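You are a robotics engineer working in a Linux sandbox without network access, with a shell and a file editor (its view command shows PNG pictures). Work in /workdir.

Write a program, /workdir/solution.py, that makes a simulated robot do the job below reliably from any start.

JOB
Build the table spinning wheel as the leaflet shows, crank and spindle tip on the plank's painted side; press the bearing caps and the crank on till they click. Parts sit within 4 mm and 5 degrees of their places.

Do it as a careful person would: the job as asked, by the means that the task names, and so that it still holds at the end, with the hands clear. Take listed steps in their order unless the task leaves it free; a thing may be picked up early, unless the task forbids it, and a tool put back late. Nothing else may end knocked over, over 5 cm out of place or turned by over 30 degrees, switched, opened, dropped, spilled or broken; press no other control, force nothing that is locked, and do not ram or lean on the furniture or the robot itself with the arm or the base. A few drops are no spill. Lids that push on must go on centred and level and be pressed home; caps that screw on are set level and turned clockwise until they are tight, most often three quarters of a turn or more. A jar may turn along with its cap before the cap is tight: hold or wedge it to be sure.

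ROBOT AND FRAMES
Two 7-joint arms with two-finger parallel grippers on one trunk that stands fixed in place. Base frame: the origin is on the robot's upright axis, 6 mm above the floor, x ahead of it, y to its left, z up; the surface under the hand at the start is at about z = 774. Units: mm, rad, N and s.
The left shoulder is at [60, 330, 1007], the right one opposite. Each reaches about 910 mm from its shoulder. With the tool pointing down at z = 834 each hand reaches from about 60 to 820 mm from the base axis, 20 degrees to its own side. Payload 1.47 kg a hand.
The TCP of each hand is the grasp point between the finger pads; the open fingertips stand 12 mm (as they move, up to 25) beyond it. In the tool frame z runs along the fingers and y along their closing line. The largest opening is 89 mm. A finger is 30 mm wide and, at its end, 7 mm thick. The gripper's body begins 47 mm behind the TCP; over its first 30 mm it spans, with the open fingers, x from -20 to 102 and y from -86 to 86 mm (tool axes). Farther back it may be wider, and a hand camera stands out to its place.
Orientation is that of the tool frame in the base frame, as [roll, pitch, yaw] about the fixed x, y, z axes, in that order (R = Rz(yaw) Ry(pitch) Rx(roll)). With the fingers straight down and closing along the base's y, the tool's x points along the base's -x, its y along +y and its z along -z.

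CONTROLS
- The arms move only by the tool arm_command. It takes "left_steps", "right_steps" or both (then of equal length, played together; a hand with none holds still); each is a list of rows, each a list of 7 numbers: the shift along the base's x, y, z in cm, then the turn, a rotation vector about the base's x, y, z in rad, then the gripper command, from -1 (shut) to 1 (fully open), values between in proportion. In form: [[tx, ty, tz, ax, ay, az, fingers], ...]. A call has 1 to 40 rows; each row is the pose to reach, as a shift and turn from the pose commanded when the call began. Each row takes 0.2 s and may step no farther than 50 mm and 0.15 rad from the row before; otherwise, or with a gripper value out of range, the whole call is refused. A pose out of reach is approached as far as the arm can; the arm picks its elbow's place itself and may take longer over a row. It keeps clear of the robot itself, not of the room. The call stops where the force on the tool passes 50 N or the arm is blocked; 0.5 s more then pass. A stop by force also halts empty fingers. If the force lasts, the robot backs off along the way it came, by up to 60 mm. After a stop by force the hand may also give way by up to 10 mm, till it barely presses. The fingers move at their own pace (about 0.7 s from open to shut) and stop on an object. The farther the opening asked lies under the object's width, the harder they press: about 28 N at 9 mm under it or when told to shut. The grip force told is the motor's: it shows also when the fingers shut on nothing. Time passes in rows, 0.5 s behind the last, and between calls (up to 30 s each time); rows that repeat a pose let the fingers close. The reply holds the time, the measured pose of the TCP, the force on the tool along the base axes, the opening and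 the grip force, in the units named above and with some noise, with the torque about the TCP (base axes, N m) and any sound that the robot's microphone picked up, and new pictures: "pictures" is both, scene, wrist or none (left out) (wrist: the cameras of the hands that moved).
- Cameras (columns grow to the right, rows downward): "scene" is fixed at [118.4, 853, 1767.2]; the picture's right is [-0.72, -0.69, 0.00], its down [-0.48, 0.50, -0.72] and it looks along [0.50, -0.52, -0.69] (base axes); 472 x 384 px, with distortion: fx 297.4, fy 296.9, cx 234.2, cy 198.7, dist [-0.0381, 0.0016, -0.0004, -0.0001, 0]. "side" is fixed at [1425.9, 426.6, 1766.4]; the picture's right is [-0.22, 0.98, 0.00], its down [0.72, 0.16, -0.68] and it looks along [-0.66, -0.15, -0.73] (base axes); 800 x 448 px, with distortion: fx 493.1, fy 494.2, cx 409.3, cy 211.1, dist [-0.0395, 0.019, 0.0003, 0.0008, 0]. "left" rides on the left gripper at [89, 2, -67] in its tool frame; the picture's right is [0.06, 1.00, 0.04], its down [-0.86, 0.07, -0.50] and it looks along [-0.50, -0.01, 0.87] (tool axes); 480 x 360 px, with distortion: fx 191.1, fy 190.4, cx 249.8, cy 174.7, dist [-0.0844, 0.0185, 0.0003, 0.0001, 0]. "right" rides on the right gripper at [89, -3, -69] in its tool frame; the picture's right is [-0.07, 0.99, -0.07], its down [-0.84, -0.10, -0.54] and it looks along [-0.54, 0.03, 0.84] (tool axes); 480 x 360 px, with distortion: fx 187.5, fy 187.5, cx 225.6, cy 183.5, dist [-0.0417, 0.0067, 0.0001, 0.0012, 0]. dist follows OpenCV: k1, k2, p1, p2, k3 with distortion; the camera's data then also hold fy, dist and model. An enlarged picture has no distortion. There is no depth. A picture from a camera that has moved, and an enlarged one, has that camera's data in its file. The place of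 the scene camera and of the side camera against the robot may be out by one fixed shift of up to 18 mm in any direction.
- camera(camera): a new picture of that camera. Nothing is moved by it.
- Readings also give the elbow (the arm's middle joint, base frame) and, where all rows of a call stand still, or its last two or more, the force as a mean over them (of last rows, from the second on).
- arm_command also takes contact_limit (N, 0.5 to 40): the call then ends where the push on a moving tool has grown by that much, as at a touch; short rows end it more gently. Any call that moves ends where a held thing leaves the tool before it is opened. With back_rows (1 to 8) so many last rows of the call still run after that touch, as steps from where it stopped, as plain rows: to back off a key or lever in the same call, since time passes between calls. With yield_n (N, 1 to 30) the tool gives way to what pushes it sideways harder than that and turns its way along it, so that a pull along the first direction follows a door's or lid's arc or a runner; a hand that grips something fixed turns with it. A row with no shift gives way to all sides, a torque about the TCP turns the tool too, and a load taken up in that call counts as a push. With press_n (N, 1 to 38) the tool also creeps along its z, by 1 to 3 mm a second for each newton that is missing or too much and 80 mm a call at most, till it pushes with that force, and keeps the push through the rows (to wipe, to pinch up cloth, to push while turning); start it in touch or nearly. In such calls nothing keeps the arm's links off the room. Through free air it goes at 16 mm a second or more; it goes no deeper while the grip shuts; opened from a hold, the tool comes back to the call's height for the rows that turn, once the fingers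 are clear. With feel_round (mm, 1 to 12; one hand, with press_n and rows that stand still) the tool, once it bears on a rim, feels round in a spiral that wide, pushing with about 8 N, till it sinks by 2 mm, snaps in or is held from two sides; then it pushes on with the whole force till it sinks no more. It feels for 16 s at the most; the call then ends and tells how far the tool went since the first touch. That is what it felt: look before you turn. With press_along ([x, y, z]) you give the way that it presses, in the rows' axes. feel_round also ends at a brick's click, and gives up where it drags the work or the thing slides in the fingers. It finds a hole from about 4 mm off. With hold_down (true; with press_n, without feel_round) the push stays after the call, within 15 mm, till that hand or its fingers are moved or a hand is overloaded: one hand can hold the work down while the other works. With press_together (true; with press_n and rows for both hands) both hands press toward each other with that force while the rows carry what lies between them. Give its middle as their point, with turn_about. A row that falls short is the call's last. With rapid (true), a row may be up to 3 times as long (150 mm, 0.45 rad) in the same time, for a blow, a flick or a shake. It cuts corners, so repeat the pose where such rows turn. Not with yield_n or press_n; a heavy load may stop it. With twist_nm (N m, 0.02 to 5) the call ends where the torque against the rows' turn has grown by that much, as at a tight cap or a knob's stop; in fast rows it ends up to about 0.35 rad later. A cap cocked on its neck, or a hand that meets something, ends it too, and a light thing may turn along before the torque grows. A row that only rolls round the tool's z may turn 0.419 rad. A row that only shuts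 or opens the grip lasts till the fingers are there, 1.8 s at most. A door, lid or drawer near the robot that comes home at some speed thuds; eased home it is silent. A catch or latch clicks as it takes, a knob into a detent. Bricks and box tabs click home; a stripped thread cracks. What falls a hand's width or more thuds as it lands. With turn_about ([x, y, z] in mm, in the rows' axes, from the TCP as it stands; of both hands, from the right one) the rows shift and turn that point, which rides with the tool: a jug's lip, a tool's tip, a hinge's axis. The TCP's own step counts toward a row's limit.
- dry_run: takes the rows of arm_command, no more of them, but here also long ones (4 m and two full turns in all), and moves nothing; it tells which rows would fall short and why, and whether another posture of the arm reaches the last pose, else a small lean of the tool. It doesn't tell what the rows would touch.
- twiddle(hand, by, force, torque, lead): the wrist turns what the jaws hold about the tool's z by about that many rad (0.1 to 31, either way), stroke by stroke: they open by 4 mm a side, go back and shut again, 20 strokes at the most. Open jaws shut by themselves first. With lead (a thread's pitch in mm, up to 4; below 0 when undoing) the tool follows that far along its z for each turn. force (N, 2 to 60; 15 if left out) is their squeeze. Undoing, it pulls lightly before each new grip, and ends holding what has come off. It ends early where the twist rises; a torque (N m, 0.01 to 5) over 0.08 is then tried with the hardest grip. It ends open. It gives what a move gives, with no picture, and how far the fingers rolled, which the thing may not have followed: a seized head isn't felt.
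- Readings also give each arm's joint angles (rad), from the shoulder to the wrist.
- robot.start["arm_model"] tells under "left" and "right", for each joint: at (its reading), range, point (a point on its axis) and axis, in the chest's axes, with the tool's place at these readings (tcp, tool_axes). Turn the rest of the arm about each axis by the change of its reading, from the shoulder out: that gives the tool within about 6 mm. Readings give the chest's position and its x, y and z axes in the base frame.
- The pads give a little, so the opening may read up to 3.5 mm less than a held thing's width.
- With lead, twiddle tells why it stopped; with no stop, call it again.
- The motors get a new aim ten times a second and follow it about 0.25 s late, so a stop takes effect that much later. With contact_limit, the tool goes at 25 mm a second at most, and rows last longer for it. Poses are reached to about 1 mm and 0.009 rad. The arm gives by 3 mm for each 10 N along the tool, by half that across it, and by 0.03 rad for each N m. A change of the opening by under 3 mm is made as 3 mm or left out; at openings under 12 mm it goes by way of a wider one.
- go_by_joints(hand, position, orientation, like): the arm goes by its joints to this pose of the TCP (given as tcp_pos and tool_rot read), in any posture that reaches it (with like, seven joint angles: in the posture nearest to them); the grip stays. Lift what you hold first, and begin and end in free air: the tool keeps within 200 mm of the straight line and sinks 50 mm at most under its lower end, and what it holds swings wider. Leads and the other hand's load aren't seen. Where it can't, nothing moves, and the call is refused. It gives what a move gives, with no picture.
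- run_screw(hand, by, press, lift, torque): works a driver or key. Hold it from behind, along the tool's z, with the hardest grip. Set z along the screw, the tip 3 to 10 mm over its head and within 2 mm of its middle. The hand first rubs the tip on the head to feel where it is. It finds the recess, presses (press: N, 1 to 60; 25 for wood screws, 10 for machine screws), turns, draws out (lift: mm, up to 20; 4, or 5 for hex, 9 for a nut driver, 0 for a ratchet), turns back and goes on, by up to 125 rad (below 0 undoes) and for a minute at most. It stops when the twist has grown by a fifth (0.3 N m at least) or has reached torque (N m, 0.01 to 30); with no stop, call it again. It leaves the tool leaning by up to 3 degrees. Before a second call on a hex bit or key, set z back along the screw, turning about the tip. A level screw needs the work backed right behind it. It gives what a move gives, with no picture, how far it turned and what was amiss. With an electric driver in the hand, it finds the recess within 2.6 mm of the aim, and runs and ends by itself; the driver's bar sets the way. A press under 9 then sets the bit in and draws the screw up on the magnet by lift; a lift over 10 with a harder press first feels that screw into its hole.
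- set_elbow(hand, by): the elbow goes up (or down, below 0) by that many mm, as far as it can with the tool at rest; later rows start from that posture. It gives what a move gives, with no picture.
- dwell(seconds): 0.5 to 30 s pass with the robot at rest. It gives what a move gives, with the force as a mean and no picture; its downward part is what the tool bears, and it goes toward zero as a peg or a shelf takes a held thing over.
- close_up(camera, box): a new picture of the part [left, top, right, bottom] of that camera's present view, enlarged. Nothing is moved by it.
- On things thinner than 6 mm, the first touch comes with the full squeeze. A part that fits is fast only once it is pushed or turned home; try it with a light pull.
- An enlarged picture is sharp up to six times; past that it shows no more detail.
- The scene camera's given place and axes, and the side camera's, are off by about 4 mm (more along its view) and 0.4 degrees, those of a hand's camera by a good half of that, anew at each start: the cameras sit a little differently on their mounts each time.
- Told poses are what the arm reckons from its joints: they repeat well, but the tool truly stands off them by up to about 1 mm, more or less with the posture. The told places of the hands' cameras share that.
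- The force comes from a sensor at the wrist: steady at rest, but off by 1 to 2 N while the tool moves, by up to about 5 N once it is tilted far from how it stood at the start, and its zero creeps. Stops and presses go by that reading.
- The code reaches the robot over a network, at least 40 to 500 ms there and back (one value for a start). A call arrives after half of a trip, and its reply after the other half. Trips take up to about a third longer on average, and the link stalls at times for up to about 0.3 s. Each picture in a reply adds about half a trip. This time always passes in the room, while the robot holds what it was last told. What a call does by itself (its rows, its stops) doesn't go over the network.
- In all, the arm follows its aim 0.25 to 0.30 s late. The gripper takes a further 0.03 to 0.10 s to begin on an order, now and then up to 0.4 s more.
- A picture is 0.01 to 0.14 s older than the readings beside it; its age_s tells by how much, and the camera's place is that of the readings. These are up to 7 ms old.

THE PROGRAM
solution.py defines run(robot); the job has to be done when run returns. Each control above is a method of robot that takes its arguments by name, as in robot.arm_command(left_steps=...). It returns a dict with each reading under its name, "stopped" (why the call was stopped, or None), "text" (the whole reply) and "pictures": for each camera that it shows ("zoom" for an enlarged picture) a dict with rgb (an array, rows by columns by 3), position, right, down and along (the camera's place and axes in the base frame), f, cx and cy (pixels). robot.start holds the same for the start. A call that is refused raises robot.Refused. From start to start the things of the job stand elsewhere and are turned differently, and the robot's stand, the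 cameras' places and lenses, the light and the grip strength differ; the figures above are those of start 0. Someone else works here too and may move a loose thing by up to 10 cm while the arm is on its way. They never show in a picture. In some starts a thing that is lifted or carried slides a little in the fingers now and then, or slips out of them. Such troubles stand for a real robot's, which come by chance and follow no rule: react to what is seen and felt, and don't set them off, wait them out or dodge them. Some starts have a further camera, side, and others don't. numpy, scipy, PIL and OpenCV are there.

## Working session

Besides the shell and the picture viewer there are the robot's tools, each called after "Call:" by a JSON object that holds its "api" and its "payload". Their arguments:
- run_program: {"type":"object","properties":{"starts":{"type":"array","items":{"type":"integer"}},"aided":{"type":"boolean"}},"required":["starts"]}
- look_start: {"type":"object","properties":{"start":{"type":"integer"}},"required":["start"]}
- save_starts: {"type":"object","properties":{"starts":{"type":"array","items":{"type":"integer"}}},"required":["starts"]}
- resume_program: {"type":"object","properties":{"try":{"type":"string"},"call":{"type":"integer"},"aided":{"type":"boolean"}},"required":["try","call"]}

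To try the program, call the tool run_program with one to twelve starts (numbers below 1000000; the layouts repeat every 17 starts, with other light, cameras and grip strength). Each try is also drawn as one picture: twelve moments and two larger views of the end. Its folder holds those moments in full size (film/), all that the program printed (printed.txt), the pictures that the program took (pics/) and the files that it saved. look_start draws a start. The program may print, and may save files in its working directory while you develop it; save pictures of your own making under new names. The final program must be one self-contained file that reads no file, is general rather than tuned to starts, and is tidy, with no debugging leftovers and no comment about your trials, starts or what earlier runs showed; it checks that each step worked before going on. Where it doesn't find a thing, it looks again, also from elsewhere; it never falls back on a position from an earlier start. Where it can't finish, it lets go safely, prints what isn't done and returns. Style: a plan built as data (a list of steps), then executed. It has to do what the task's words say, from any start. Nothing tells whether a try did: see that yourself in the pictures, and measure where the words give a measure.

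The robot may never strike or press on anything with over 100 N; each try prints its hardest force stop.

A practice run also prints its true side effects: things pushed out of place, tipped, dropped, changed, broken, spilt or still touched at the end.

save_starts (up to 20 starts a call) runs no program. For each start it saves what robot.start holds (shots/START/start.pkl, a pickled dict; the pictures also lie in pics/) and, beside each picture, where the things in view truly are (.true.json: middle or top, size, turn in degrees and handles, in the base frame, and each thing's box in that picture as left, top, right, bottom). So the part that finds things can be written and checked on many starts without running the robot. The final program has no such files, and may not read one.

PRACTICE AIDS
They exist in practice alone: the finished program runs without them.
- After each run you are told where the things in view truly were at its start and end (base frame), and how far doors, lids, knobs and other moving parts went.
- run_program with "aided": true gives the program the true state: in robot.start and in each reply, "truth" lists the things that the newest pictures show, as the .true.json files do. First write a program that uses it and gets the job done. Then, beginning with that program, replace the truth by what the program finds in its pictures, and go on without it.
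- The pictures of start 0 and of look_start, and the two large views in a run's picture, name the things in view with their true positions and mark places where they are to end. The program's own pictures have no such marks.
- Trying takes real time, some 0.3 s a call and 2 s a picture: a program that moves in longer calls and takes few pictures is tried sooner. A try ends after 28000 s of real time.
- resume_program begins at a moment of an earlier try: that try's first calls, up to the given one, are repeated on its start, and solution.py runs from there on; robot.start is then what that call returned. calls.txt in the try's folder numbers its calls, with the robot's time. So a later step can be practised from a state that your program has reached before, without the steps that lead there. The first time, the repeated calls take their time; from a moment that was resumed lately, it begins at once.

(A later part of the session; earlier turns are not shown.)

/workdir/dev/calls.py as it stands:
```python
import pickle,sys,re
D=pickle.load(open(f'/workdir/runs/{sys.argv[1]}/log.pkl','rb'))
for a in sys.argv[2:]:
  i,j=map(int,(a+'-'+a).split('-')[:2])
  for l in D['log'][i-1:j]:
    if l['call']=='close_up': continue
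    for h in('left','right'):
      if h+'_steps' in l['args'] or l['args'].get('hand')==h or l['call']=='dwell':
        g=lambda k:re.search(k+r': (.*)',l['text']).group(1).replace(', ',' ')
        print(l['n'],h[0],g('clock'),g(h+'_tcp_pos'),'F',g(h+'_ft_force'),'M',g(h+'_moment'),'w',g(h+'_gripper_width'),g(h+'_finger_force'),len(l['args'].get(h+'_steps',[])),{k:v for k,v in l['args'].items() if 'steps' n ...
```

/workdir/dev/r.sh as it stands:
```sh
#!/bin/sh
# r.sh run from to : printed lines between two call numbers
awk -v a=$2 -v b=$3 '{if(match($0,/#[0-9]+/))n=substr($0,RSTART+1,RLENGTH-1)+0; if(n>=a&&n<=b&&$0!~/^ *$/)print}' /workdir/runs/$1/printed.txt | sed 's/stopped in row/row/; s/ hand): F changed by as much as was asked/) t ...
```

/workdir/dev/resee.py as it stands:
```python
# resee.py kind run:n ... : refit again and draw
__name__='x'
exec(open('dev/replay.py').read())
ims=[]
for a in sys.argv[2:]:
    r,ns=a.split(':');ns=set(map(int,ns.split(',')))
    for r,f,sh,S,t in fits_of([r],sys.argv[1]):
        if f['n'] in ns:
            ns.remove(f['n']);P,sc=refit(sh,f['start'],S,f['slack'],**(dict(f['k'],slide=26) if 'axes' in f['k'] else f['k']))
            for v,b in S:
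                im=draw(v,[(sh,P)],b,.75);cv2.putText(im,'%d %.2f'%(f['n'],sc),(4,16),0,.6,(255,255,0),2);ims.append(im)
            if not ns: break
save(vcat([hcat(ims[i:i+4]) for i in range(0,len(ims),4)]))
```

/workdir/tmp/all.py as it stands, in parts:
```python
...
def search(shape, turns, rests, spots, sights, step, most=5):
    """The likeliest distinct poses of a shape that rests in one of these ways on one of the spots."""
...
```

View /workdir/tmp/a.png

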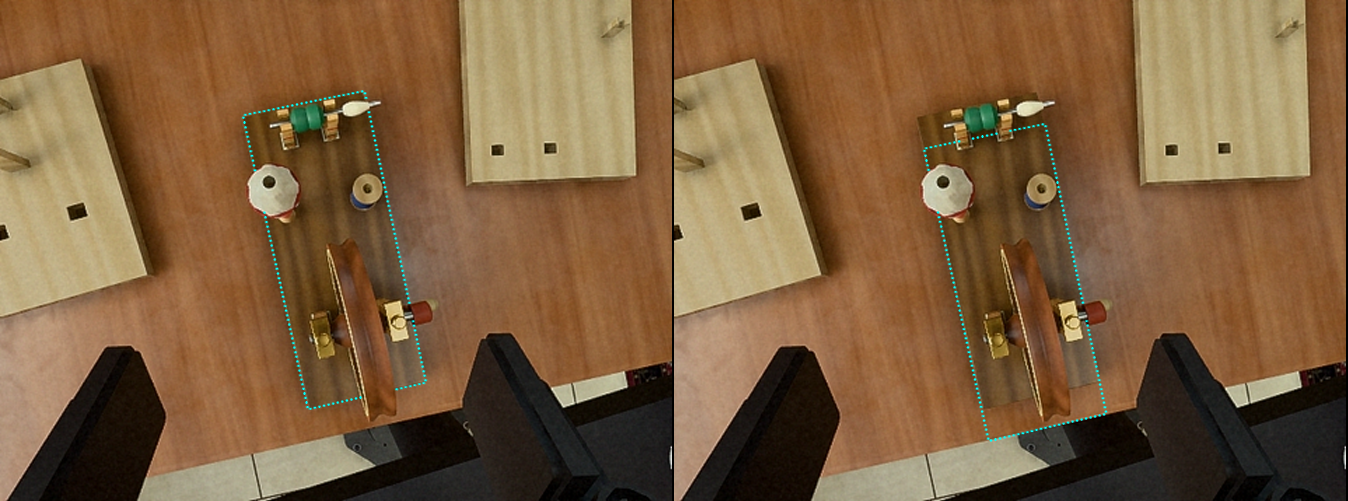

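```bash
cd /workdir; export OMP_NUM_THREADS=1 OPENBLAS_NUM_THREADS=1; sh dev/r.sh 030_start77 418 456 | cut -c1-140; python3 dev/calls.py 030_start77 432-455 | cut -c1-210
```

```text
 #421 see HELD distaff 0.67 d[ 1. -0.4 0.3] r[ 0. -0.7 0.1] 
 #430 see HELD distaff 0.70 d[ 0.2 -0. -0.6] r[ 0. -0.4 0. ] 
 #431 see plank 0.91 d[1.1 0.4 0. ] r[0. 0. 0.] 
 #438 row 5 (left) touch [-0.2, 0.0, 0.4]
 #445 row 10 (left) touch [0.0, -0.2, 0.3]
 #445 short -1.4 w 9.6
 #449 see distaff 0.15 d[-12.3 12.4 0. ] r[0.6 0.9 0. ] 
 #455 see distaff 0.25 d[ 7.7 12.7 -0. ] r[ 1.2 -0.1 -7. ] 
 #455 see distaff 0.14 d[-10.3 12. 0. ] r[ 0.2 0.4 -1.4] 
 #455 see distaff 0.44 d[ 7.7 12.8 -0. ] r[ 1.1 -0.4 9.8] 
 off distaff [ 12.2 -11.4 -0. ] [-0.4 -1.3 -0. ] WRONG
Trouble: the distaff sits askew
== #455 review
432 l 901.3 [564.6 -51.1 963.7] F [-0.4 0.2 -0.3] M [-0.04 -0.04 -0.02] w 9.6 28.2 3 
433 l 902.6 [565.4 -49.8 963.7] F [-0.2 0.1 -0.4] M [-0.02 -0.03 -0.01] w 9.6 28.2 3 
434 l 903.8 [564.8 -50.8 962.6] F [-0.1 0.3 -0.3] M [-0.03 -0.01 -0.01] w 9.6 28.1 3 
435 l 905.1 [564.9 -50.8 963.9] F [0.1 0.2 -0.2] M [-0.03 0.02 0.01] w 9.6 27.8 3 
436 l 906.3 [565.2 -49.4 962.7] F [-0.3 0.1 -0.4] M [-0.02 -0.05 -0.01] w 9.6 28.3 3 
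437 l 907.6 [565.3 -50.5 964.0] F [-0.3 0.3 -0.4] M [-0.05 -0.04 -0.03] w 9.6 27.6 3 
438 l 909.3 [565.5 -50.7 958.9] F [-0.2 0.0 0.4] M [-0.03 -0.01 0.0] w 9.6 27.3 10 {'contact_limit': 5.0}
439 l 913.8 [565.5 -51.2 958.6] F [-0.8 0.7 8.5] M [0.16 0.07 0.0] w 9.6 27.5 19 {'press_n': 9, 'press_along': [-2.000790536854309e-07, 2.353116519806746e-07, -0.9999999999999519]}
440 l 915.0 [566.1 -50.0 958.7] F [-0.9 -0.6 2.9] M [-0.11 0.04 0.0] w 9.6 27.5 3 
441 l 916.3 [566.9 -48.5 960.3] F [-0.3 0.1 -0.3] M [-0.02 -0.03 -0.01] w 9.6 27.8 3 
442 l 917.6 [566.4 -49.0 962.4] F [0.0 0.2 -0.4] M [-0.03 -0.01 0.0] w 9.6 28.0 3 
443 l 918.8 [566.3 -49.0 963.5] F [-0.1 0.2 -0.2] M [-0.03 -0.02 0.0] w 9.6 27.9 3 
444 l 920.1 [566.6 -49.9 963.5] F [-0.3 -0.1 -0.4] M [0.01 -0.04 0.01] w 9.6 28.2 3 
445 l 923.0 [567.1 -49.7 942.3] F [0.0 -0.2 0.3] M [0.04 -0.09 0.02] w 9.6 27.8 10 {'contact_limit': 5.0}
446 l 924.3 [562.4 -60.6 955.7] F [-2.9 -2.0 5.5] M [-0.03 -0.1 -0.04] w 24.4 3.5 2 
447 l 925.6 [566.3 -49.6 967.3] F [-0.2 0.1 0.2] M [-0.03 -0.01 0.0] w 19.6 0.0 3 
448 l 927.2 [566.3 -49.6 967.1] F [-0.3 0.1 0.1] M [-0.01 -0.02 0.01] w 88.4 0.1 2 
450 l 929.0 [566.6 -49.7 986.2] F [-0.1 0.0 -0.4] M [0.01 -0.03 0.0] w 88.4 0.1 3 
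451 l 934.9 [471.0 639.4 1126.7] F [0.4 -0.3 0.4] M [0.02 0.05 0.03] w 88.4 0.0 26 
452 r 939.5 [514.8 -84.1 1077.4] F [0.3 0.2 -1.0] M [0.02 0.03 0.02] w 0.0 22.0 17 
454 r 945.0 [494.3 -60.3 1073.9] F [0.2 0.0 -0.1] M [0.0 0.03 -0.01] w 0.0 22.5 21 
```

```bash
cd /workdir; export OMP_NUM_THREADS=1 OPENBLAS_NUM_THREADS=1; python3 - <<'E'
import pickle,re,numpy as np
np.set_printoptions(precision=2,suppress=True)
D=pickle.load(open('runs/030_start77/log.pkl','rb'))
for l in D['log'][414:449]:
    if 'left_steps' in l['args']: print(l['n'],np.array(l['q']['left']),re.search('left_elbow: (.*)',l['text'])[1],re.search('left_tool_rot: (.*)',l['text'])[1],np.array(l['args']['left_steps'][-1]))
print(D['log'][445]['text'][:300]);print(D['log'][445]['args'])
E
cat src/f_arm.py
```

```text
415 [-0.34  0.68  0.48  1.29 -0.04  0.77  2.61] [275.1, 380.9, 1206.0] [3.138, 0.525, 2.613] [-0.02 -0.05  0.02 -0.    0.   -0.   -0.55]
416 [-0.34  0.67  0.48  1.29 -0.04  0.77  2.61] [275.0, 380.9, 1207.0] [3.138, 0.525, 2.613] [-0.03  0.02 -0.05 -0.    0.    0.   -0.55]
417 [-0.34  0.68  0.48  1.29 -0.04  0.77  2.61] [275.0, 381.1, 1206.0] [3.138, 0.525, 2.613] [ 0.03  0.03  0.01 -0.    0.    0.   -0.55]
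418 [-0.34  0.68  0.47  1.28 -0.04  0.78  2.62] [276.2, 380.0, 1205.8] [-3.142, 0.522, 2.621] [-0.01 -0.04  0.01 -0.    0.    0.   -0.55]
419 [-0.36  0.72  0.49  1.37 -0.07  0.66  2.62] [283.2, 388.0, 1196.1] [-3.142, 0.522, 2.621] [-0.01  0.03 -4.86 -0.   -0.   -0.   -0.55]
420 [-0.36  0.72  0.49  1.37 -0.07  0.66  2.62] [282.1, 388.0, 1196.1] [-3.142, 0.522, 2.621] [ 0.  0.  0.  0.  0.  0. -1.]
422 [-0.36  0.72  0.49  1.36 -0.07  0.67  2.62] [281.1, 387.0, 1197.9] [-3.142, 0.522, 2.621] [ 0.   0.   0.5  0.   0.   0.  -1. ]
423 [-0.36  0.71  0.49  1.35 -0.07  0.69  2.62] [280.9, 386.9, 1199.1] [-3.142, 0.522, 2.621] [ 0.   0.   0.5  0.   0.   0.  -1. ]
424 [-0.36  0.71  0.49  1.34 -0.07  0.7   2.62] [280.0, 386.0, 1200.0] [-3.142, 0.522, 2.621] [ 0.   0.   0.5  0.   0.   0.  -1. ]
425 [-0.36  0.7   0.49  1.34 -0.07  0.71  2.62] [279.1, 385.1, 1200.9] [-3.142, 0.522, 2.621] [ 0.   0.   0.5  0.   0.   0.  -1. ]
426 [-0.34  0.66  0.48  1.21 -0.04  0.87  2.63] [273.1, 377.9, 1208.9] [-3.142, 0.522, 2.621] [ 0.    0.    6.32 -0.    0.    0.   -1.  ]
427 [ 0.14  0.64  1.    1.31 -1.04  1.54 -1.1 ] [249.0, 259.0, 1226.0] [-2.969, 0.489, -2.185] [-22.1  -32.95   1.57  -0.16   0.01   1.39  -1.  ]
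428 [ 0.21  0.7   1.02  1.26 -1.1   1.62 -1.3 ] [257.1, 242.0, 1211.9] [-3.139, 0.534, -2.482] [-1.34 -2.   -1.6   0.13  0.08 -0.21 -1.  ]
429 [ 0.17  0.73  1.    1.37 -1.11  1.52 -1.24] [265.9, 249.1, 1206.1] [3.141, 0.513, -2.48] [-0.    0.04 -5.1  -0.    0.01  0.   -1.  ]
432 [ 0.16  0.73  1.    1.38 -1.1   1.5  -1.23] [268.1, 251.0, 1204.9] [-3.136, 0.503, -2.478] [ 0.07  0.02 -0.67 -0.01  0.01  0.   -1.  ]
433 [ 0.17  0.74  0.99  1.38 -1.1   1.5  -1.24] [268.0, 250.0, 1204.1] [3.138, 0.506, -2.483] [ 0.04  0.05 -0.02  0.    0.    0.   -1.  ]
434 [ 0.17  0.74  0.99  1.38 -1.1   1.5  -1.23] [268.0, 250.0, 1204.1] [-3.136, 0.503, -2.47] [-0.02 -0.04 -0.02 -0.    0.    0.   -1.  ]
435 [ 0.17  0.74  0.99  1.38 -1.1   1.5  -1.23] [268.2, 250.1, 1205.0] [-3.136, 0.503, -2.47] [ 0.02  0.03  0.06  0.    0.   -0.   -1.  ]
436 [ 0.16  0.74  0.99  1.38 -1.1   1.5  -1.24] [268.2, 250.9, 1205.0] [3.14, 0.499, -2.482] [ 0.02  0.03 -0.03  0.    0.   -0.   -1.  ]
437 [ 0.17  0.74  0.99  1.38 -1.1   1.5  -1.24] [268.1, 250.0, 1204.1] [3.142, 0.499, -2.482] [-0.   -0.07  0.05 -0.   -0.    0.   -1.  ]
438 [ 0.17  0.74  0.99  1.38 -1.1   1.49 -1.24] [269.1, 250.1, 1204.0] [3.142, 0.499, -2.482] [-0.    0.   -2.48  0.    0.    0.   -1.  ]
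439 [ 0.17  0.74  0.98  1.38 -1.1   1.49 -1.23] [267.9, 249.1, 1204.0] [-3.14, 0.503, -2.48] [ 0.  0.  0.  0.  0.  0. -1.]
440 [ 0.16  0.74  0.98  1.39 -1.09  1.48 -1.24] [268.0, 251.2, 1205.0] [-3.138, 0.496, -2.48] [ 0.1   0.18  0.49 -0.    0.    0.   -1.  ]
441 [ 0.17  0.74  0.98  1.38 -1.1   1.49 -1.23] [267.8, 249.0, 1204.1] [3.14, 0.508, -2.475] [ 0.03  0.04  0.33  0.   -0.    0.   -1.  ]
442 [ 0.17  0.73  0.98  1.38 -1.09  1.5  -1.24] [267.1, 248.9, 1204.9] [3.141, 0.501, -2.475] [-0.03 -0.07  0.22 -0.    0.   -0.   -1.  ]
443 [ 0.17  0.73  0.98  1.37 -1.09  1.5  -1.24] [267.1, 248.9, 1204.9] [3.141, 0.501, -2.475] [ 0.01 -0.03  0.07 -0.   -0.   -0.   -1.  ]
444 [ 0.18  0.73  0.98  1.37 -1.09  1.5  -1.24] [266.9, 248.1, 1205.1] [3.141, 0.501, -2.475] [ 0.01 -0.03 -0.   -0.   -0.   -0.   -1.  ]
445 [ 0.17  0.75  0.96  1.41 -1.1   1.46 -1.21] [271.2, 248.9, 1200.9] [-3.142, 0.503, -2.475] [-0.    0.   -2.48  0.    0.    0.   -1.  ]
446 [ 0.2   0.74  0.97  1.38 -1.1   1.48 -1.22] [268.1, 244.3, 1202.0] [-3.128, 0.504, -2.477] [ 0.    0.    0.    0.    0.    0.   -0.56]
447 [ 0.18  0.72  0.97  1.38 -1.08  1.49 -1.25] [265.2, 250.0, 1207.9] [-3.136, 0.501, -2.48] [ 0.    0.    2.51 -0.   -0.    0.   -0.56]
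448 [ 0.18  0.72  0.97  1.38 -1.08  1.49 -1.25] [265.2, 250.0, 1207.9] [-3.136, 0.501, -2.48] [0. 0. 0. 0. 0. 0. 1.]
clock: 924.3
left_tcp_pos: [562.4, -60.6, 955.7]
left_tool_rot: [-3.128, 0.504, -2.477]
left_ft_force: [-2.9, -2.0, 5.5]
left_mean force: [0.0, -0.79, 0.77]
left_moment: [-0.03, -0.1, -0.04]
left_gripper_width: 24.4
left_finger_force: 3.5
left_joint angles: [0.197, 0.745, 0.969, 1.377, -1.101, 1.477
{'left_steps': [[0.0, 0.0, 0.0, 0.0, 0.0, 0.0, -0.5595505617977528], [0.0, 0.0, 0.0, 0.0, 0.0, 0.0, -0.5595505617977528]]}
# ---------------------------------------------------------------------------- the arms

UPPER_ARM, ELBOW_OFFSET, FOREARM, FOREARM_OFFSET, WRIST_OFFSET, HAND_LENGTH = 293, 52.5, 342.5, 77.5, 76, 246.8
LONGEST_STRETCH = 636
LINK_RADIUS = 56
DOWN = np.diag([1.0, -1.0, -1.0])
Posture = namedtuple("Posture", "stretch bend twist roll radial wrist elbow")


class Trouble(Exception):
    """Something did not go as planned; the step may be tried again."""


class OutOfReach(Trouble):
    """No hand gets to the place of a part."""


class Hemmed(Trouble):
    """There is no room for the fingers round a part."""


class Arm:
    """One arm with its gripper and camera. All arms share the newest readings."""

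    def __init__(self, robot, name, readings):
        self.robot, self.name, self.readings = robot, name, readings
        self.side = 1 if name == "left" else -1
        self.shoulder = np.add(readings["chest position"], robot.start["arm_model"][name]["point"][0])
        self.lens = robot.start["pictures"].get(name) or robot.camera(camera=name)["pictures"][name]
        self.mount = inv(self.pose) @ camera_pose(self.lens)
        self.correction, self.balance = np.eye(4), np.ones(3)
        self.asked_opening = self.opening
        self.rest = pose(rot(Z * 0.6 * self.side) @ DOWN, self.shoulder + [410, 310 * self.side, 120])
        self.load, self.way_back, self.heard_click = None, [], False

    def reading(self, what):
        return np.array(self.readings[f"{self.name}_{what}"], float)

    @property
    def pose(self):
        return pose(Rotation.from_euler("xyz", self.reading("tool_rot")).as_matrix(), self.reading("tcp_pos"))

    @property
    def opening(self):
        return float(self.reading("gripper_width"))

    @property
    def parked(self):
        return norm((self.pose - self.rest)[:3, 3]) < 30

    @property
    def wound(self):
        """Whether the upper arm has turned so far about itself that the elbow may swing down."""
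        return abs(self.reading("joint angles")[2]) > 0.95

    @property
    def dropped(self):
        return bool(self.load) and self.opening < 0.4 * self.load.width

    @property
    def force(self):
        return self.reading("ft_force")

    @property
    def body(self):
        """Points on the hand and on what it holds, or in the room between its empty fingers, in the tool frame."""
        opening = round(max(self.opening, self.asked_opening))
        if self.load:
            return np.vstack([gripper_points(opening), apply(self.load.offset, thinned(self.load.part.shape.cloud, 1500))])
        return np.vstack([gripper_points(opening), grid((-15, 0, 15), np.linspace(-52, 52, 11), [fingertip(18)])])

    def posture(self, tools):
        """The arm's posture, elbow up, for one tool pose or many."""
        x, z, position = (tools[..., :3, k] for k in (0, 2, 3))
        upper, fore = np.hypot(UPPER_ARM, ELBOW_OFFSET), np.hypot(FOREARM, FOREARM_OFFSET)
        flange = position - HAND_LENGTH * z - self.shoulder
        forearm = unit(flange * [1, 1, 0])
        for _ in range(7):
            radial = unit(forearm - dot(forearm, z)[..., None] * z)
            wrist = flange - WRIST_OFFSET * radial
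            stretch, out = norm(wrist, axis=-1), unit(wrist * [1, 1, 0])
            corner = np.arccos(np.clip((fore ** 2 + stretch ** 2 - upper ** 2) / (2 * fore * stretch), -1, 1))
            slope = (angle(wrist, Z) + corner)[..., None]
            lean = slope + np.arctan2(FOREARM_OFFSET, FOREARM)
            forearm = out * np.sin(lean) + Z * np.cos(lean)
        elbow = wrist - fore * (out * np.sin(slope) + Z * np.cos(slope))
        roll = np.arctan2(dot(np.cross(radial, x), z), dot(radial, x))
        twist = angle(np.cross(forearm, z), np.cross(Z, out))
        return Posture(stretch, angle(forearm, z), twist, roll, radial, wrist + self.shoulder, elbow + self.shoulder)

    def strain(self, tools, leeway=0):
        """A cost for awkward postures; infinite where the pose is out of reach."""
        posture = self.posture(tools)
        out = norm((posture.wrist - self.shoulder)[..., :2], axis=-1)
        cost = (0.1 * abs(posture.roll) + 3 * np.maximum(abs(posture.roll) - 2.6, 0)
                + 0.02 * np.maximum(posture.stretch - 600, 0) + 2 * np.maximum(0.7 - posture.bend, 0)
                + 0.005 * np.maximum(280 - out, 0))
        reached = ((posture.stretch < LONGEST_STRETCH + 5 * leeway) & (posture.twist < 1.6 + 0.3 * leeway)
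                   & (posture.bend > 0.35 - 0.15 * leeway) & (posture.bend < 2.8)
                   & (out > 210 - 30 * leeway) & (posture.wrist[..., 0] > 180 - 20 * leeway))
        return np.where(reached, cost, np.inf)

    def eased(self, tools, pivots):
        """The poses, leant about the pivots toward the shoulder where the arm would be overstretched."""
        for _ in range(2):
            posture = self.posture(tools)
            axis = np.cross(unit(posture.wrist - self.shoulder), posture.wrist + WRIST_OFFSET * posture.radial - pivots)
            by = np.clip((posture.stretch - LONGEST_STRETCH) / np.maximum(norm(axis, axis=-1), 100), 0, 0.12)
            turn, tools = rot(unit(axis) * by[..., None]), shifted(tools, -pivots)
            tools[..., :3, :] = turn @ tools[..., :3, :]
            tools = shifted(tools, pivots)
        return tools

    def links(self, tools):
        """Points along the middle of the wrist and the forearm."""
        posture = self.posture(tools)
        flange = posture.wrist + WRIST_OFFSET * posture.radial
        return np.concatenate([np.linspace(flange, posture.wrist, 3, axis=-2),
                               np.linspace(posture.wrist, posture.elbow, 10, axis=-2)], axis=-2)

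    def spine(self, tools):
        """Points along the middle of the whole arm, and in its camera."""
        hand = np.vstack([np.outer(np.linspace(-250, 0, 6), Z), self.mount[:3, 3]])
        return np.concatenate([carried(tools, hand), self.links(tools)], axis=-2)

    def cloud(self, tool, body):
        """Points on the whole arm, with the tool at that pose."""
        ball = np.vstack([circle(16) * np.cos(up) + Z * np.sin(up) for up in np.linspace(-1.2, 1.2, 7)])
        return np.vstack([apply(tool, body), *(centre + ball * LINK_RADIUS for centre in self.links(tool))])

    def sweep(self, stations):
        """Closely spaced poses through four stations, with the wrist rolling the way its joint allows."""
        rolls = self.posture(np.array(stations)).roll
        rolled = -self.side * self.reading("joint angles")[6]
        rolls = np.r_[np.unwrap([rolled, *rolls[:2]])[1:], np.unwrap(rolls[:1:-1])[::-1]]
        path = [stations[0][None]]
        for a, b, roll_a, roll_b in zip(stations, stations[1:], rolls, rolls[1:]):
            distance = norm((b - a)[:3, 3])
            count = int(max(distance / 12, (abs(roll_b - roll_a) + 2 * angle(a[:3, 2], b[:3, 2])) / 0.07)) + 1
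            share = np.arange(1, count + 1) / count
            tools = a + (b - a) * share[:, None, None]
            z = tools[:, :3, 2] = unit(tools[:, :3, 2])
            roll, radial = (roll_a + (roll_b - roll_a) * share)[:, None], self.posture(tools).radial
            tools[:, :3, 0] = radial * np.cos(roll) + np.cross(z, radial) * np.sin(roll)
            tools[:, :3, 1] = np.cross(z, tools[:, :3, 0])
            path.append(tools)
        return np.concatenate(path)

    def steps(self, rows):
        """Rows of shift (mm) and turn from the commanded pose, as the robot takes them."""
        fingers = float(np.clip(2 * self.asked_opening / FULL_OPENING - 1, -1, 1))
        return {f"{self.name}_steps": [[*(np.array(row) / [10, 10, 10, 1, 1, 1]).tolist(), fingers] for row in rows]}

    def command(self, rows, **options):
        return self.digest(self.robot.arm_command(**self.steps(rows), **options))

    def digest(self, reply):
        self.readings.update(reply)
        self.heard_click |= bool(re.search(r"heard:.*(snap|click)", reply["text"]))
        if self.dropped:
            raise Trouble(f"the {self.load.part.kind.name} left the fingers")
        return reply

    def follow(self, path, pace=35.0, turn_pace=0.13):
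        """Moves through the poses in free air, by at most so much a row."""
        path = np.array([self.pose, *path])
        moves = np.array([motion(a, b) for a, b in zip(path, path[1:])])
        lengths = np.maximum(norm(moves[:, :3], axis=1) / pace, norm(moves[:, 3:], axis=1) / turn_pace)
        marks = np.r_[0, np.cumsum(lengths + 1e-9)]
        ease = min(0.5, marks[-1] / 3)
        stops = np.r_[np.linspace(ease, marks[-1] - ease, int(marks[-1] - 2 * ease) + 2), marks[-1]]
        poses = []
        for place in np.interp(stops, marks, np.arange(len(marks))):
            k = min(int(place), len(moves) - 1)
            poses.append(part_way(path[k], path[k + 1], place - k))
        base = path[0]
        for first in range(0, len(poses), 40):
            chunk = poses[first:first + 40]
            reply = self.command([motion(base, tool) for tool in chunk])
            base = chunk[-1]
            if reply["stopped"]:
                raise Trouble(reply["stopped"])
            if "out of reach" in reply["text"]:
                raise Trouble(f"the {self.name} arm fell short")

    def nudge(self, shift, turn=(0, 0, 0), pace=20.0, **options):
        count = min(40, int(max(norm(shift) / pace, norm(turn) / 0.1)) + 1)
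        return self.command(np.outer(np.arange(1, count + 1) / count, np.r_[shift, turn]), **options)

    def settle(self, target, point=(0, 0, 0), way=Z):
        """Goes to a pose nearby and corrects it till that point of the tool frame is right, above all across the way."""
        for share in (1, 0.7, 0.7, 0.7, 0.7, 0.7):
            miss = apply(target - self.pose, point)
            if norm(miss - 0.7 * (miss @ way) * way) < 0.55 and norm(rotvec(target @ inv(self.pose))) < 0.015:
                return
            self.follow([part_way(self.pose, target, share)], pace=15)

    def grip(self, opening):
        self.asked_opening = min(opening, FULL_OPENING)
        return self.command(np.zeros((2, 6)))

    def unwind(self):
        """Brings the elbow back over the line from shoulder to wrist; only in free air."""
        posture, joints = self.posture(self.pose), self.reading("joint angles")
        out = unit((posture.wrist - self.shoulder) * [1, 1, 0])
        upper = posture.elbow - self.shoulder
        like = [-self.side * np.arctan2(out[1], out[0]),
                np.arctan2(upper @ out, upper[2]) - np.arctan2(ELBOW_OFFSET, UPPER_ARM),
                0, joints[3], 0, posture.bend, -self.side * np.clip(posture.roll, -2.9, 2.9)]
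        self.digest(self.robot.go_by_joints(hand=self.name, position=self.reading("tcp_pos").tolist(),
                                            orientation=self.reading("tool_rot").tolist(),
                                            like=[float(joint) for joint in like]))

    def look(self, points, margin=6.0):
        """An enlarged picture that takes in the points and so many mm round them."""
        camera, lens = self.pose @ self.mount @ self.correction, self.lens
        local = apply(inv(camera), np.atleast_2d(points))
        local = np.vstack([local + way * margin for way in circle(4)])
        slopes = np.clip(local[:, :2] / np.maximum(local[:, 2:], 10), -1.4, 1.4)
        squared = dot(slopes, slopes)[:, None]
        k1, k2 = lens.get("dist", (0, 0))[:2]
        pixels = slopes * (1 + k1 * squared + k2 * squared ** 2) * lens["f"] + [lens["cx"], lens["cy"]]
        size = np.array(lens["rgb"].shape[1::-1])
        low, high = np.clip(pixels.min(0), 0, size), np.clip(pixels.max(0), 0, size)
        half = size / 2 * max(((high - low) / size).max(), 1 / 6)
        middle = np.clip((low + high) / 2, half, size - half)
        box = np.rint(np.r_[middle - half, middle + half]).astype(int).tolist()
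        return View(self.robot.close_up(camera=self.name, box=box)["pictures"]["zoom"], self.correction, self.balance)

    def viewpoints(self, target, distance):
        """Tool poses from which the camera has the target in its free field at that distance."""
        choices = grid(np.arange(24) * PI / 12, np.arange(-0.8, 0.5, 0.2), (-0.35, 0, 0.35), (-0.45, -0.1))
        tools = np.tile(np.eye(4), (len(choices), 1, 1))
        tools[:, :3, :3] = Rotation.from_euler("ZYX", choices[:, :3]).as_matrix() @ DOWN
        seen_at = apply(self.mount, unit(np.outer(choices[:, 3], Y) + Z) * distance)
        tools[:, :3, 3] = target - np.einsum("nij,nj->ni", tools[:, :3, :3], seen_at)
        return tools[np.isfinite(self.strain(tools))]
```

```bash
cd /workdir; export OMP_NUM_THREADS=1 OPENBLAS_NUM_THREADS=1; sh dev/r.sh 030_start77 128 200 | grep "cap\|best" | cut -c1-120; echo; sh dev/r.sh 030_start87 132 262 | grep -v "slab\|see wheel" | grep "cap\|best\|#25[0-9]"| cut -c1-120; echo; sh dev/r.sh 030_start80 180 290 | grep -v "slab" | cut -c1-120
```

```text
== #130 t=274 rear cap
 #136 see bearing cap 0.88 d[-0. 1. -0.] r[-0. 0. 0.5] 
Trouble: the fingers missed the bearing cap
== #156 t=334 rear cap
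 #162 see bearing cap 0.00 d[ 0.8 -0.4 -0. ] r[ 0. -0. 1.2] 
Trouble: the bearing cap is not where it was
 #180 see bearing cap 0.25 d[-2.3 -1.2 3.7] r[-4.7 -2.7 -0.7] 
 #184 see bearing cap 0.23 d[-2. -1.1 4. ] r[-6.9 -4.5 -1.6] 
 #184 FIND bearing cap [ 512. -425. 811.6]
 #188 best [ 563.5 -434.9 812. ] [-0.1 0. 1. ] 0.56 
 #192 best [ 563.5 -434.8 811.2] [-0. 0. 1.] 0.71 
== #192 t=437 rear cap
 #198 see bearing cap 0.86 d[-0.9 0.1 -0. ] r[ 0. -0. 0.] 

== #132 t=252 rear cap
 #140 see bearing cap 0.81 d[ 0.3 0.6 -0. ] r[-0. 0. -0.2] 
Trouble: the fingers missed the bearing cap
== #160 t=328 rear cap
 #168 see bearing cap 0.01 d[ 0.9 -0.8 0. ] r[ 0. 0. -1.7] 
Trouble: the bearing cap is not where it was
 #188 see bearing cap 0.19 d[ 0.8 -1. -2.2] r[9.2 4.5 0.9] 
 #193 see bearing cap 0.16 d[ 0.8 0.3 -2.8] r[-2. 6.2 -1.6] 
 #193 FIND bearing cap [ 673.3 -281.5 820.8]
 #197 best [ 587.7 -299.3 819.6] [ 0. -0. 1.] 0.53 
 #201 best [ 588. -299. 820.7] [-0. 0. 1.] 0.73 
== #201 t=464 rear cap
 #209 see bearing cap 0.70 d[-0.3 -0.2 0. ] r[ 0. -0. 0.3] 
 #213 see HELD bearing cap 0.89 d[-0.3 0.1 -0.3] r[ 0.2 1.2 -0.1] 
 #216 see HELD bearing cap 0.88 d[ 0.4 -0. 1.5] r[-0.2 0.9 0.2] 
 #224 see bearing cap 0.86 d[-0.6 -1. 0.5] r[ 0.2 -0. -0.4] 
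 off rear cap [ 0.1 -0.2 0.5] [ 0.4 0. -0.5] 
== #224 t=518 rear cap
== #242 t=542 front cap
 #248 see bearing cap 0.71 d[0.3 0.2 0. ] r[-0. -0. -1.7] 
 #253 see HELD bearing cap 0.87 d[-0.3 0.2 -0.2] r[-0. 1.2 0.1] 
 #256 see HELD bearing cap 0.81 d[ 0.5 -0.4 1. ] r[ 0. -1.9 -0.2] 
 #258 see tall post 0.28 d[ 0.4 2.7 -0. ] r[-0. 0. -0.] 
== #258 review
 #262 see HELD bearing cap 0.82 d[-0.2 0.2 0.4] r[-0.1 -0.2 0.1] 

 #181 see HELD bearing cap 0.83 d[-0.2 0.2 -0.1] r[-0.1 0.8 -0. ] 
 #185 see HELD bearing cap 0.77 d[0.2 0.2 0.2] r[-0.2 -0. 0. ] 
 #187 see tall post 0.01 d[-0.1 -0. 0. ] r[ 0. -0. -0.] 
Trouble: the front tall post is not seen in its place
== #187 review
 #193 see HELD bearing cap 0.75 d[-0. 0.2 0.3] r[-0.1 -0.1 -0. ] 
 #195 see tall post 0.01 d[-0.7 0.3 0. ] r[-0. -0. -0.] 
 #197 row 7 (right) touch [0.4, -0.1, 0.9]
 #197 short -0.5 w 37.6
 #201 see bearing cap 0.48 d[ 0.4 0.6 -0.2] r[-0. -0.2 0.3] 
 off front cap [ 0.6 1. -0.2] [ 0.4 -0.5 0.4] 
== #201 t=417 front cap
 #218 heard: snap [-1.9, -1.4, 26.1]
 #208-219 pressed
== #222 t=442 crank
 #227 see wheel 0.62 d[ 0.6 -0.4 -0.5] r[-0.3 0.1 -0.3] 
 pick left lean [15, 53] open 24
 #229 see crank 0.63 d[-1. 1.2 0. ] r[ 0. -0. 1.1] 
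 #234 see HELD crank 0.55 d[-0.2 0.1 -0.4] r[ 0. 0.1 -0.2] 
 handover lean [52, 0] open 33
 #237 see HELD crank 0.22 d[-16.2 -0.5 26.1] r[ 2.9 -1.9 -8. ] 
 #240 see crank 0.23 d[-0. -0.1 -0.1] r[ 0.4 -0.2 1.6] 
Trouble: the crank was not seen in the left hand
== #240 review
 #246 see HELD crank 0.25 d[-16.4 0.2 26.6] r[ 2.5 -0.8 -9.4] 
 #248 row 6 (left) touch [0.6, -0.1, -0.1]
Trouble: the left hand met something
== #248 review
 #252 see HELD crank 0.22 d[-18.6 -0.5 22.7] r[ 2.9 -1.6 -8.1] 
 #254 row 6 (left) touch [0.8, -0.2, -0.1]
Trouble: the left hand met something
== #254 review
 #260 see HELD crank 0.25 d[-0. -0.4 -0. ] r[ 0.4 -1.6 0.1] 
 #262 row 6 (left) touch [0.6, -0.1, -0.3]
Trouble: the left hand met something
== #262 review
 #266 see HELD crank 0.27 d[-18. -0.4 26.8] r[ 1.6 0.6 -4.4] 
 #269 see HELD crank 0.30 d[-0.2 -0. -0. ] r[0.1 0.6 0. ] 
 #276 short -9.6 w 14.0
Trouble: the crank has to be taken anew
== #279 review
```

```bash
cd /workdir; export OMP_NUM_THREADS=1 OPENBLAS_NUM_THREADS=1; rm -f tmp/a.png; python3 dev/resee.py crank 030_start80:234,237,240,246,260,266,269; python3 dev/calls.py 030_start80 233-236 246-248 | cut -c1-160
```

```text
233 l 479.3 [704.5 536.7 843.8] F [0.5 -0.2 -0.3] M [0.02 0.06 -0.01] w 14.0 27.8 2 
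235 l 481.5 [704.3 536.1 911.0] F [0.5 -0.4 -0.7] M [0.04 0.05 -0.01] w 14.4 27.3 6 
236 l 486.1 [440.2 30.8 1089.7] F [0.7 -0.3 -0.3] M [0.0 0.04 -0.08] w 14.0 27.8 19 
247 l 515.0 [635.5 111.5 981.5] F [0.7 -0.4 -0.1] M [0.03 0.11 -0.04] w 14.0 28.2 22 
248 l 519.7 [635.5 112.4 890.5] F [0.6 -0.1 -0.1] M [0.01 0.09 -0.03] w 14.0 28.0 7 {'contact_limit': 5.0}
```

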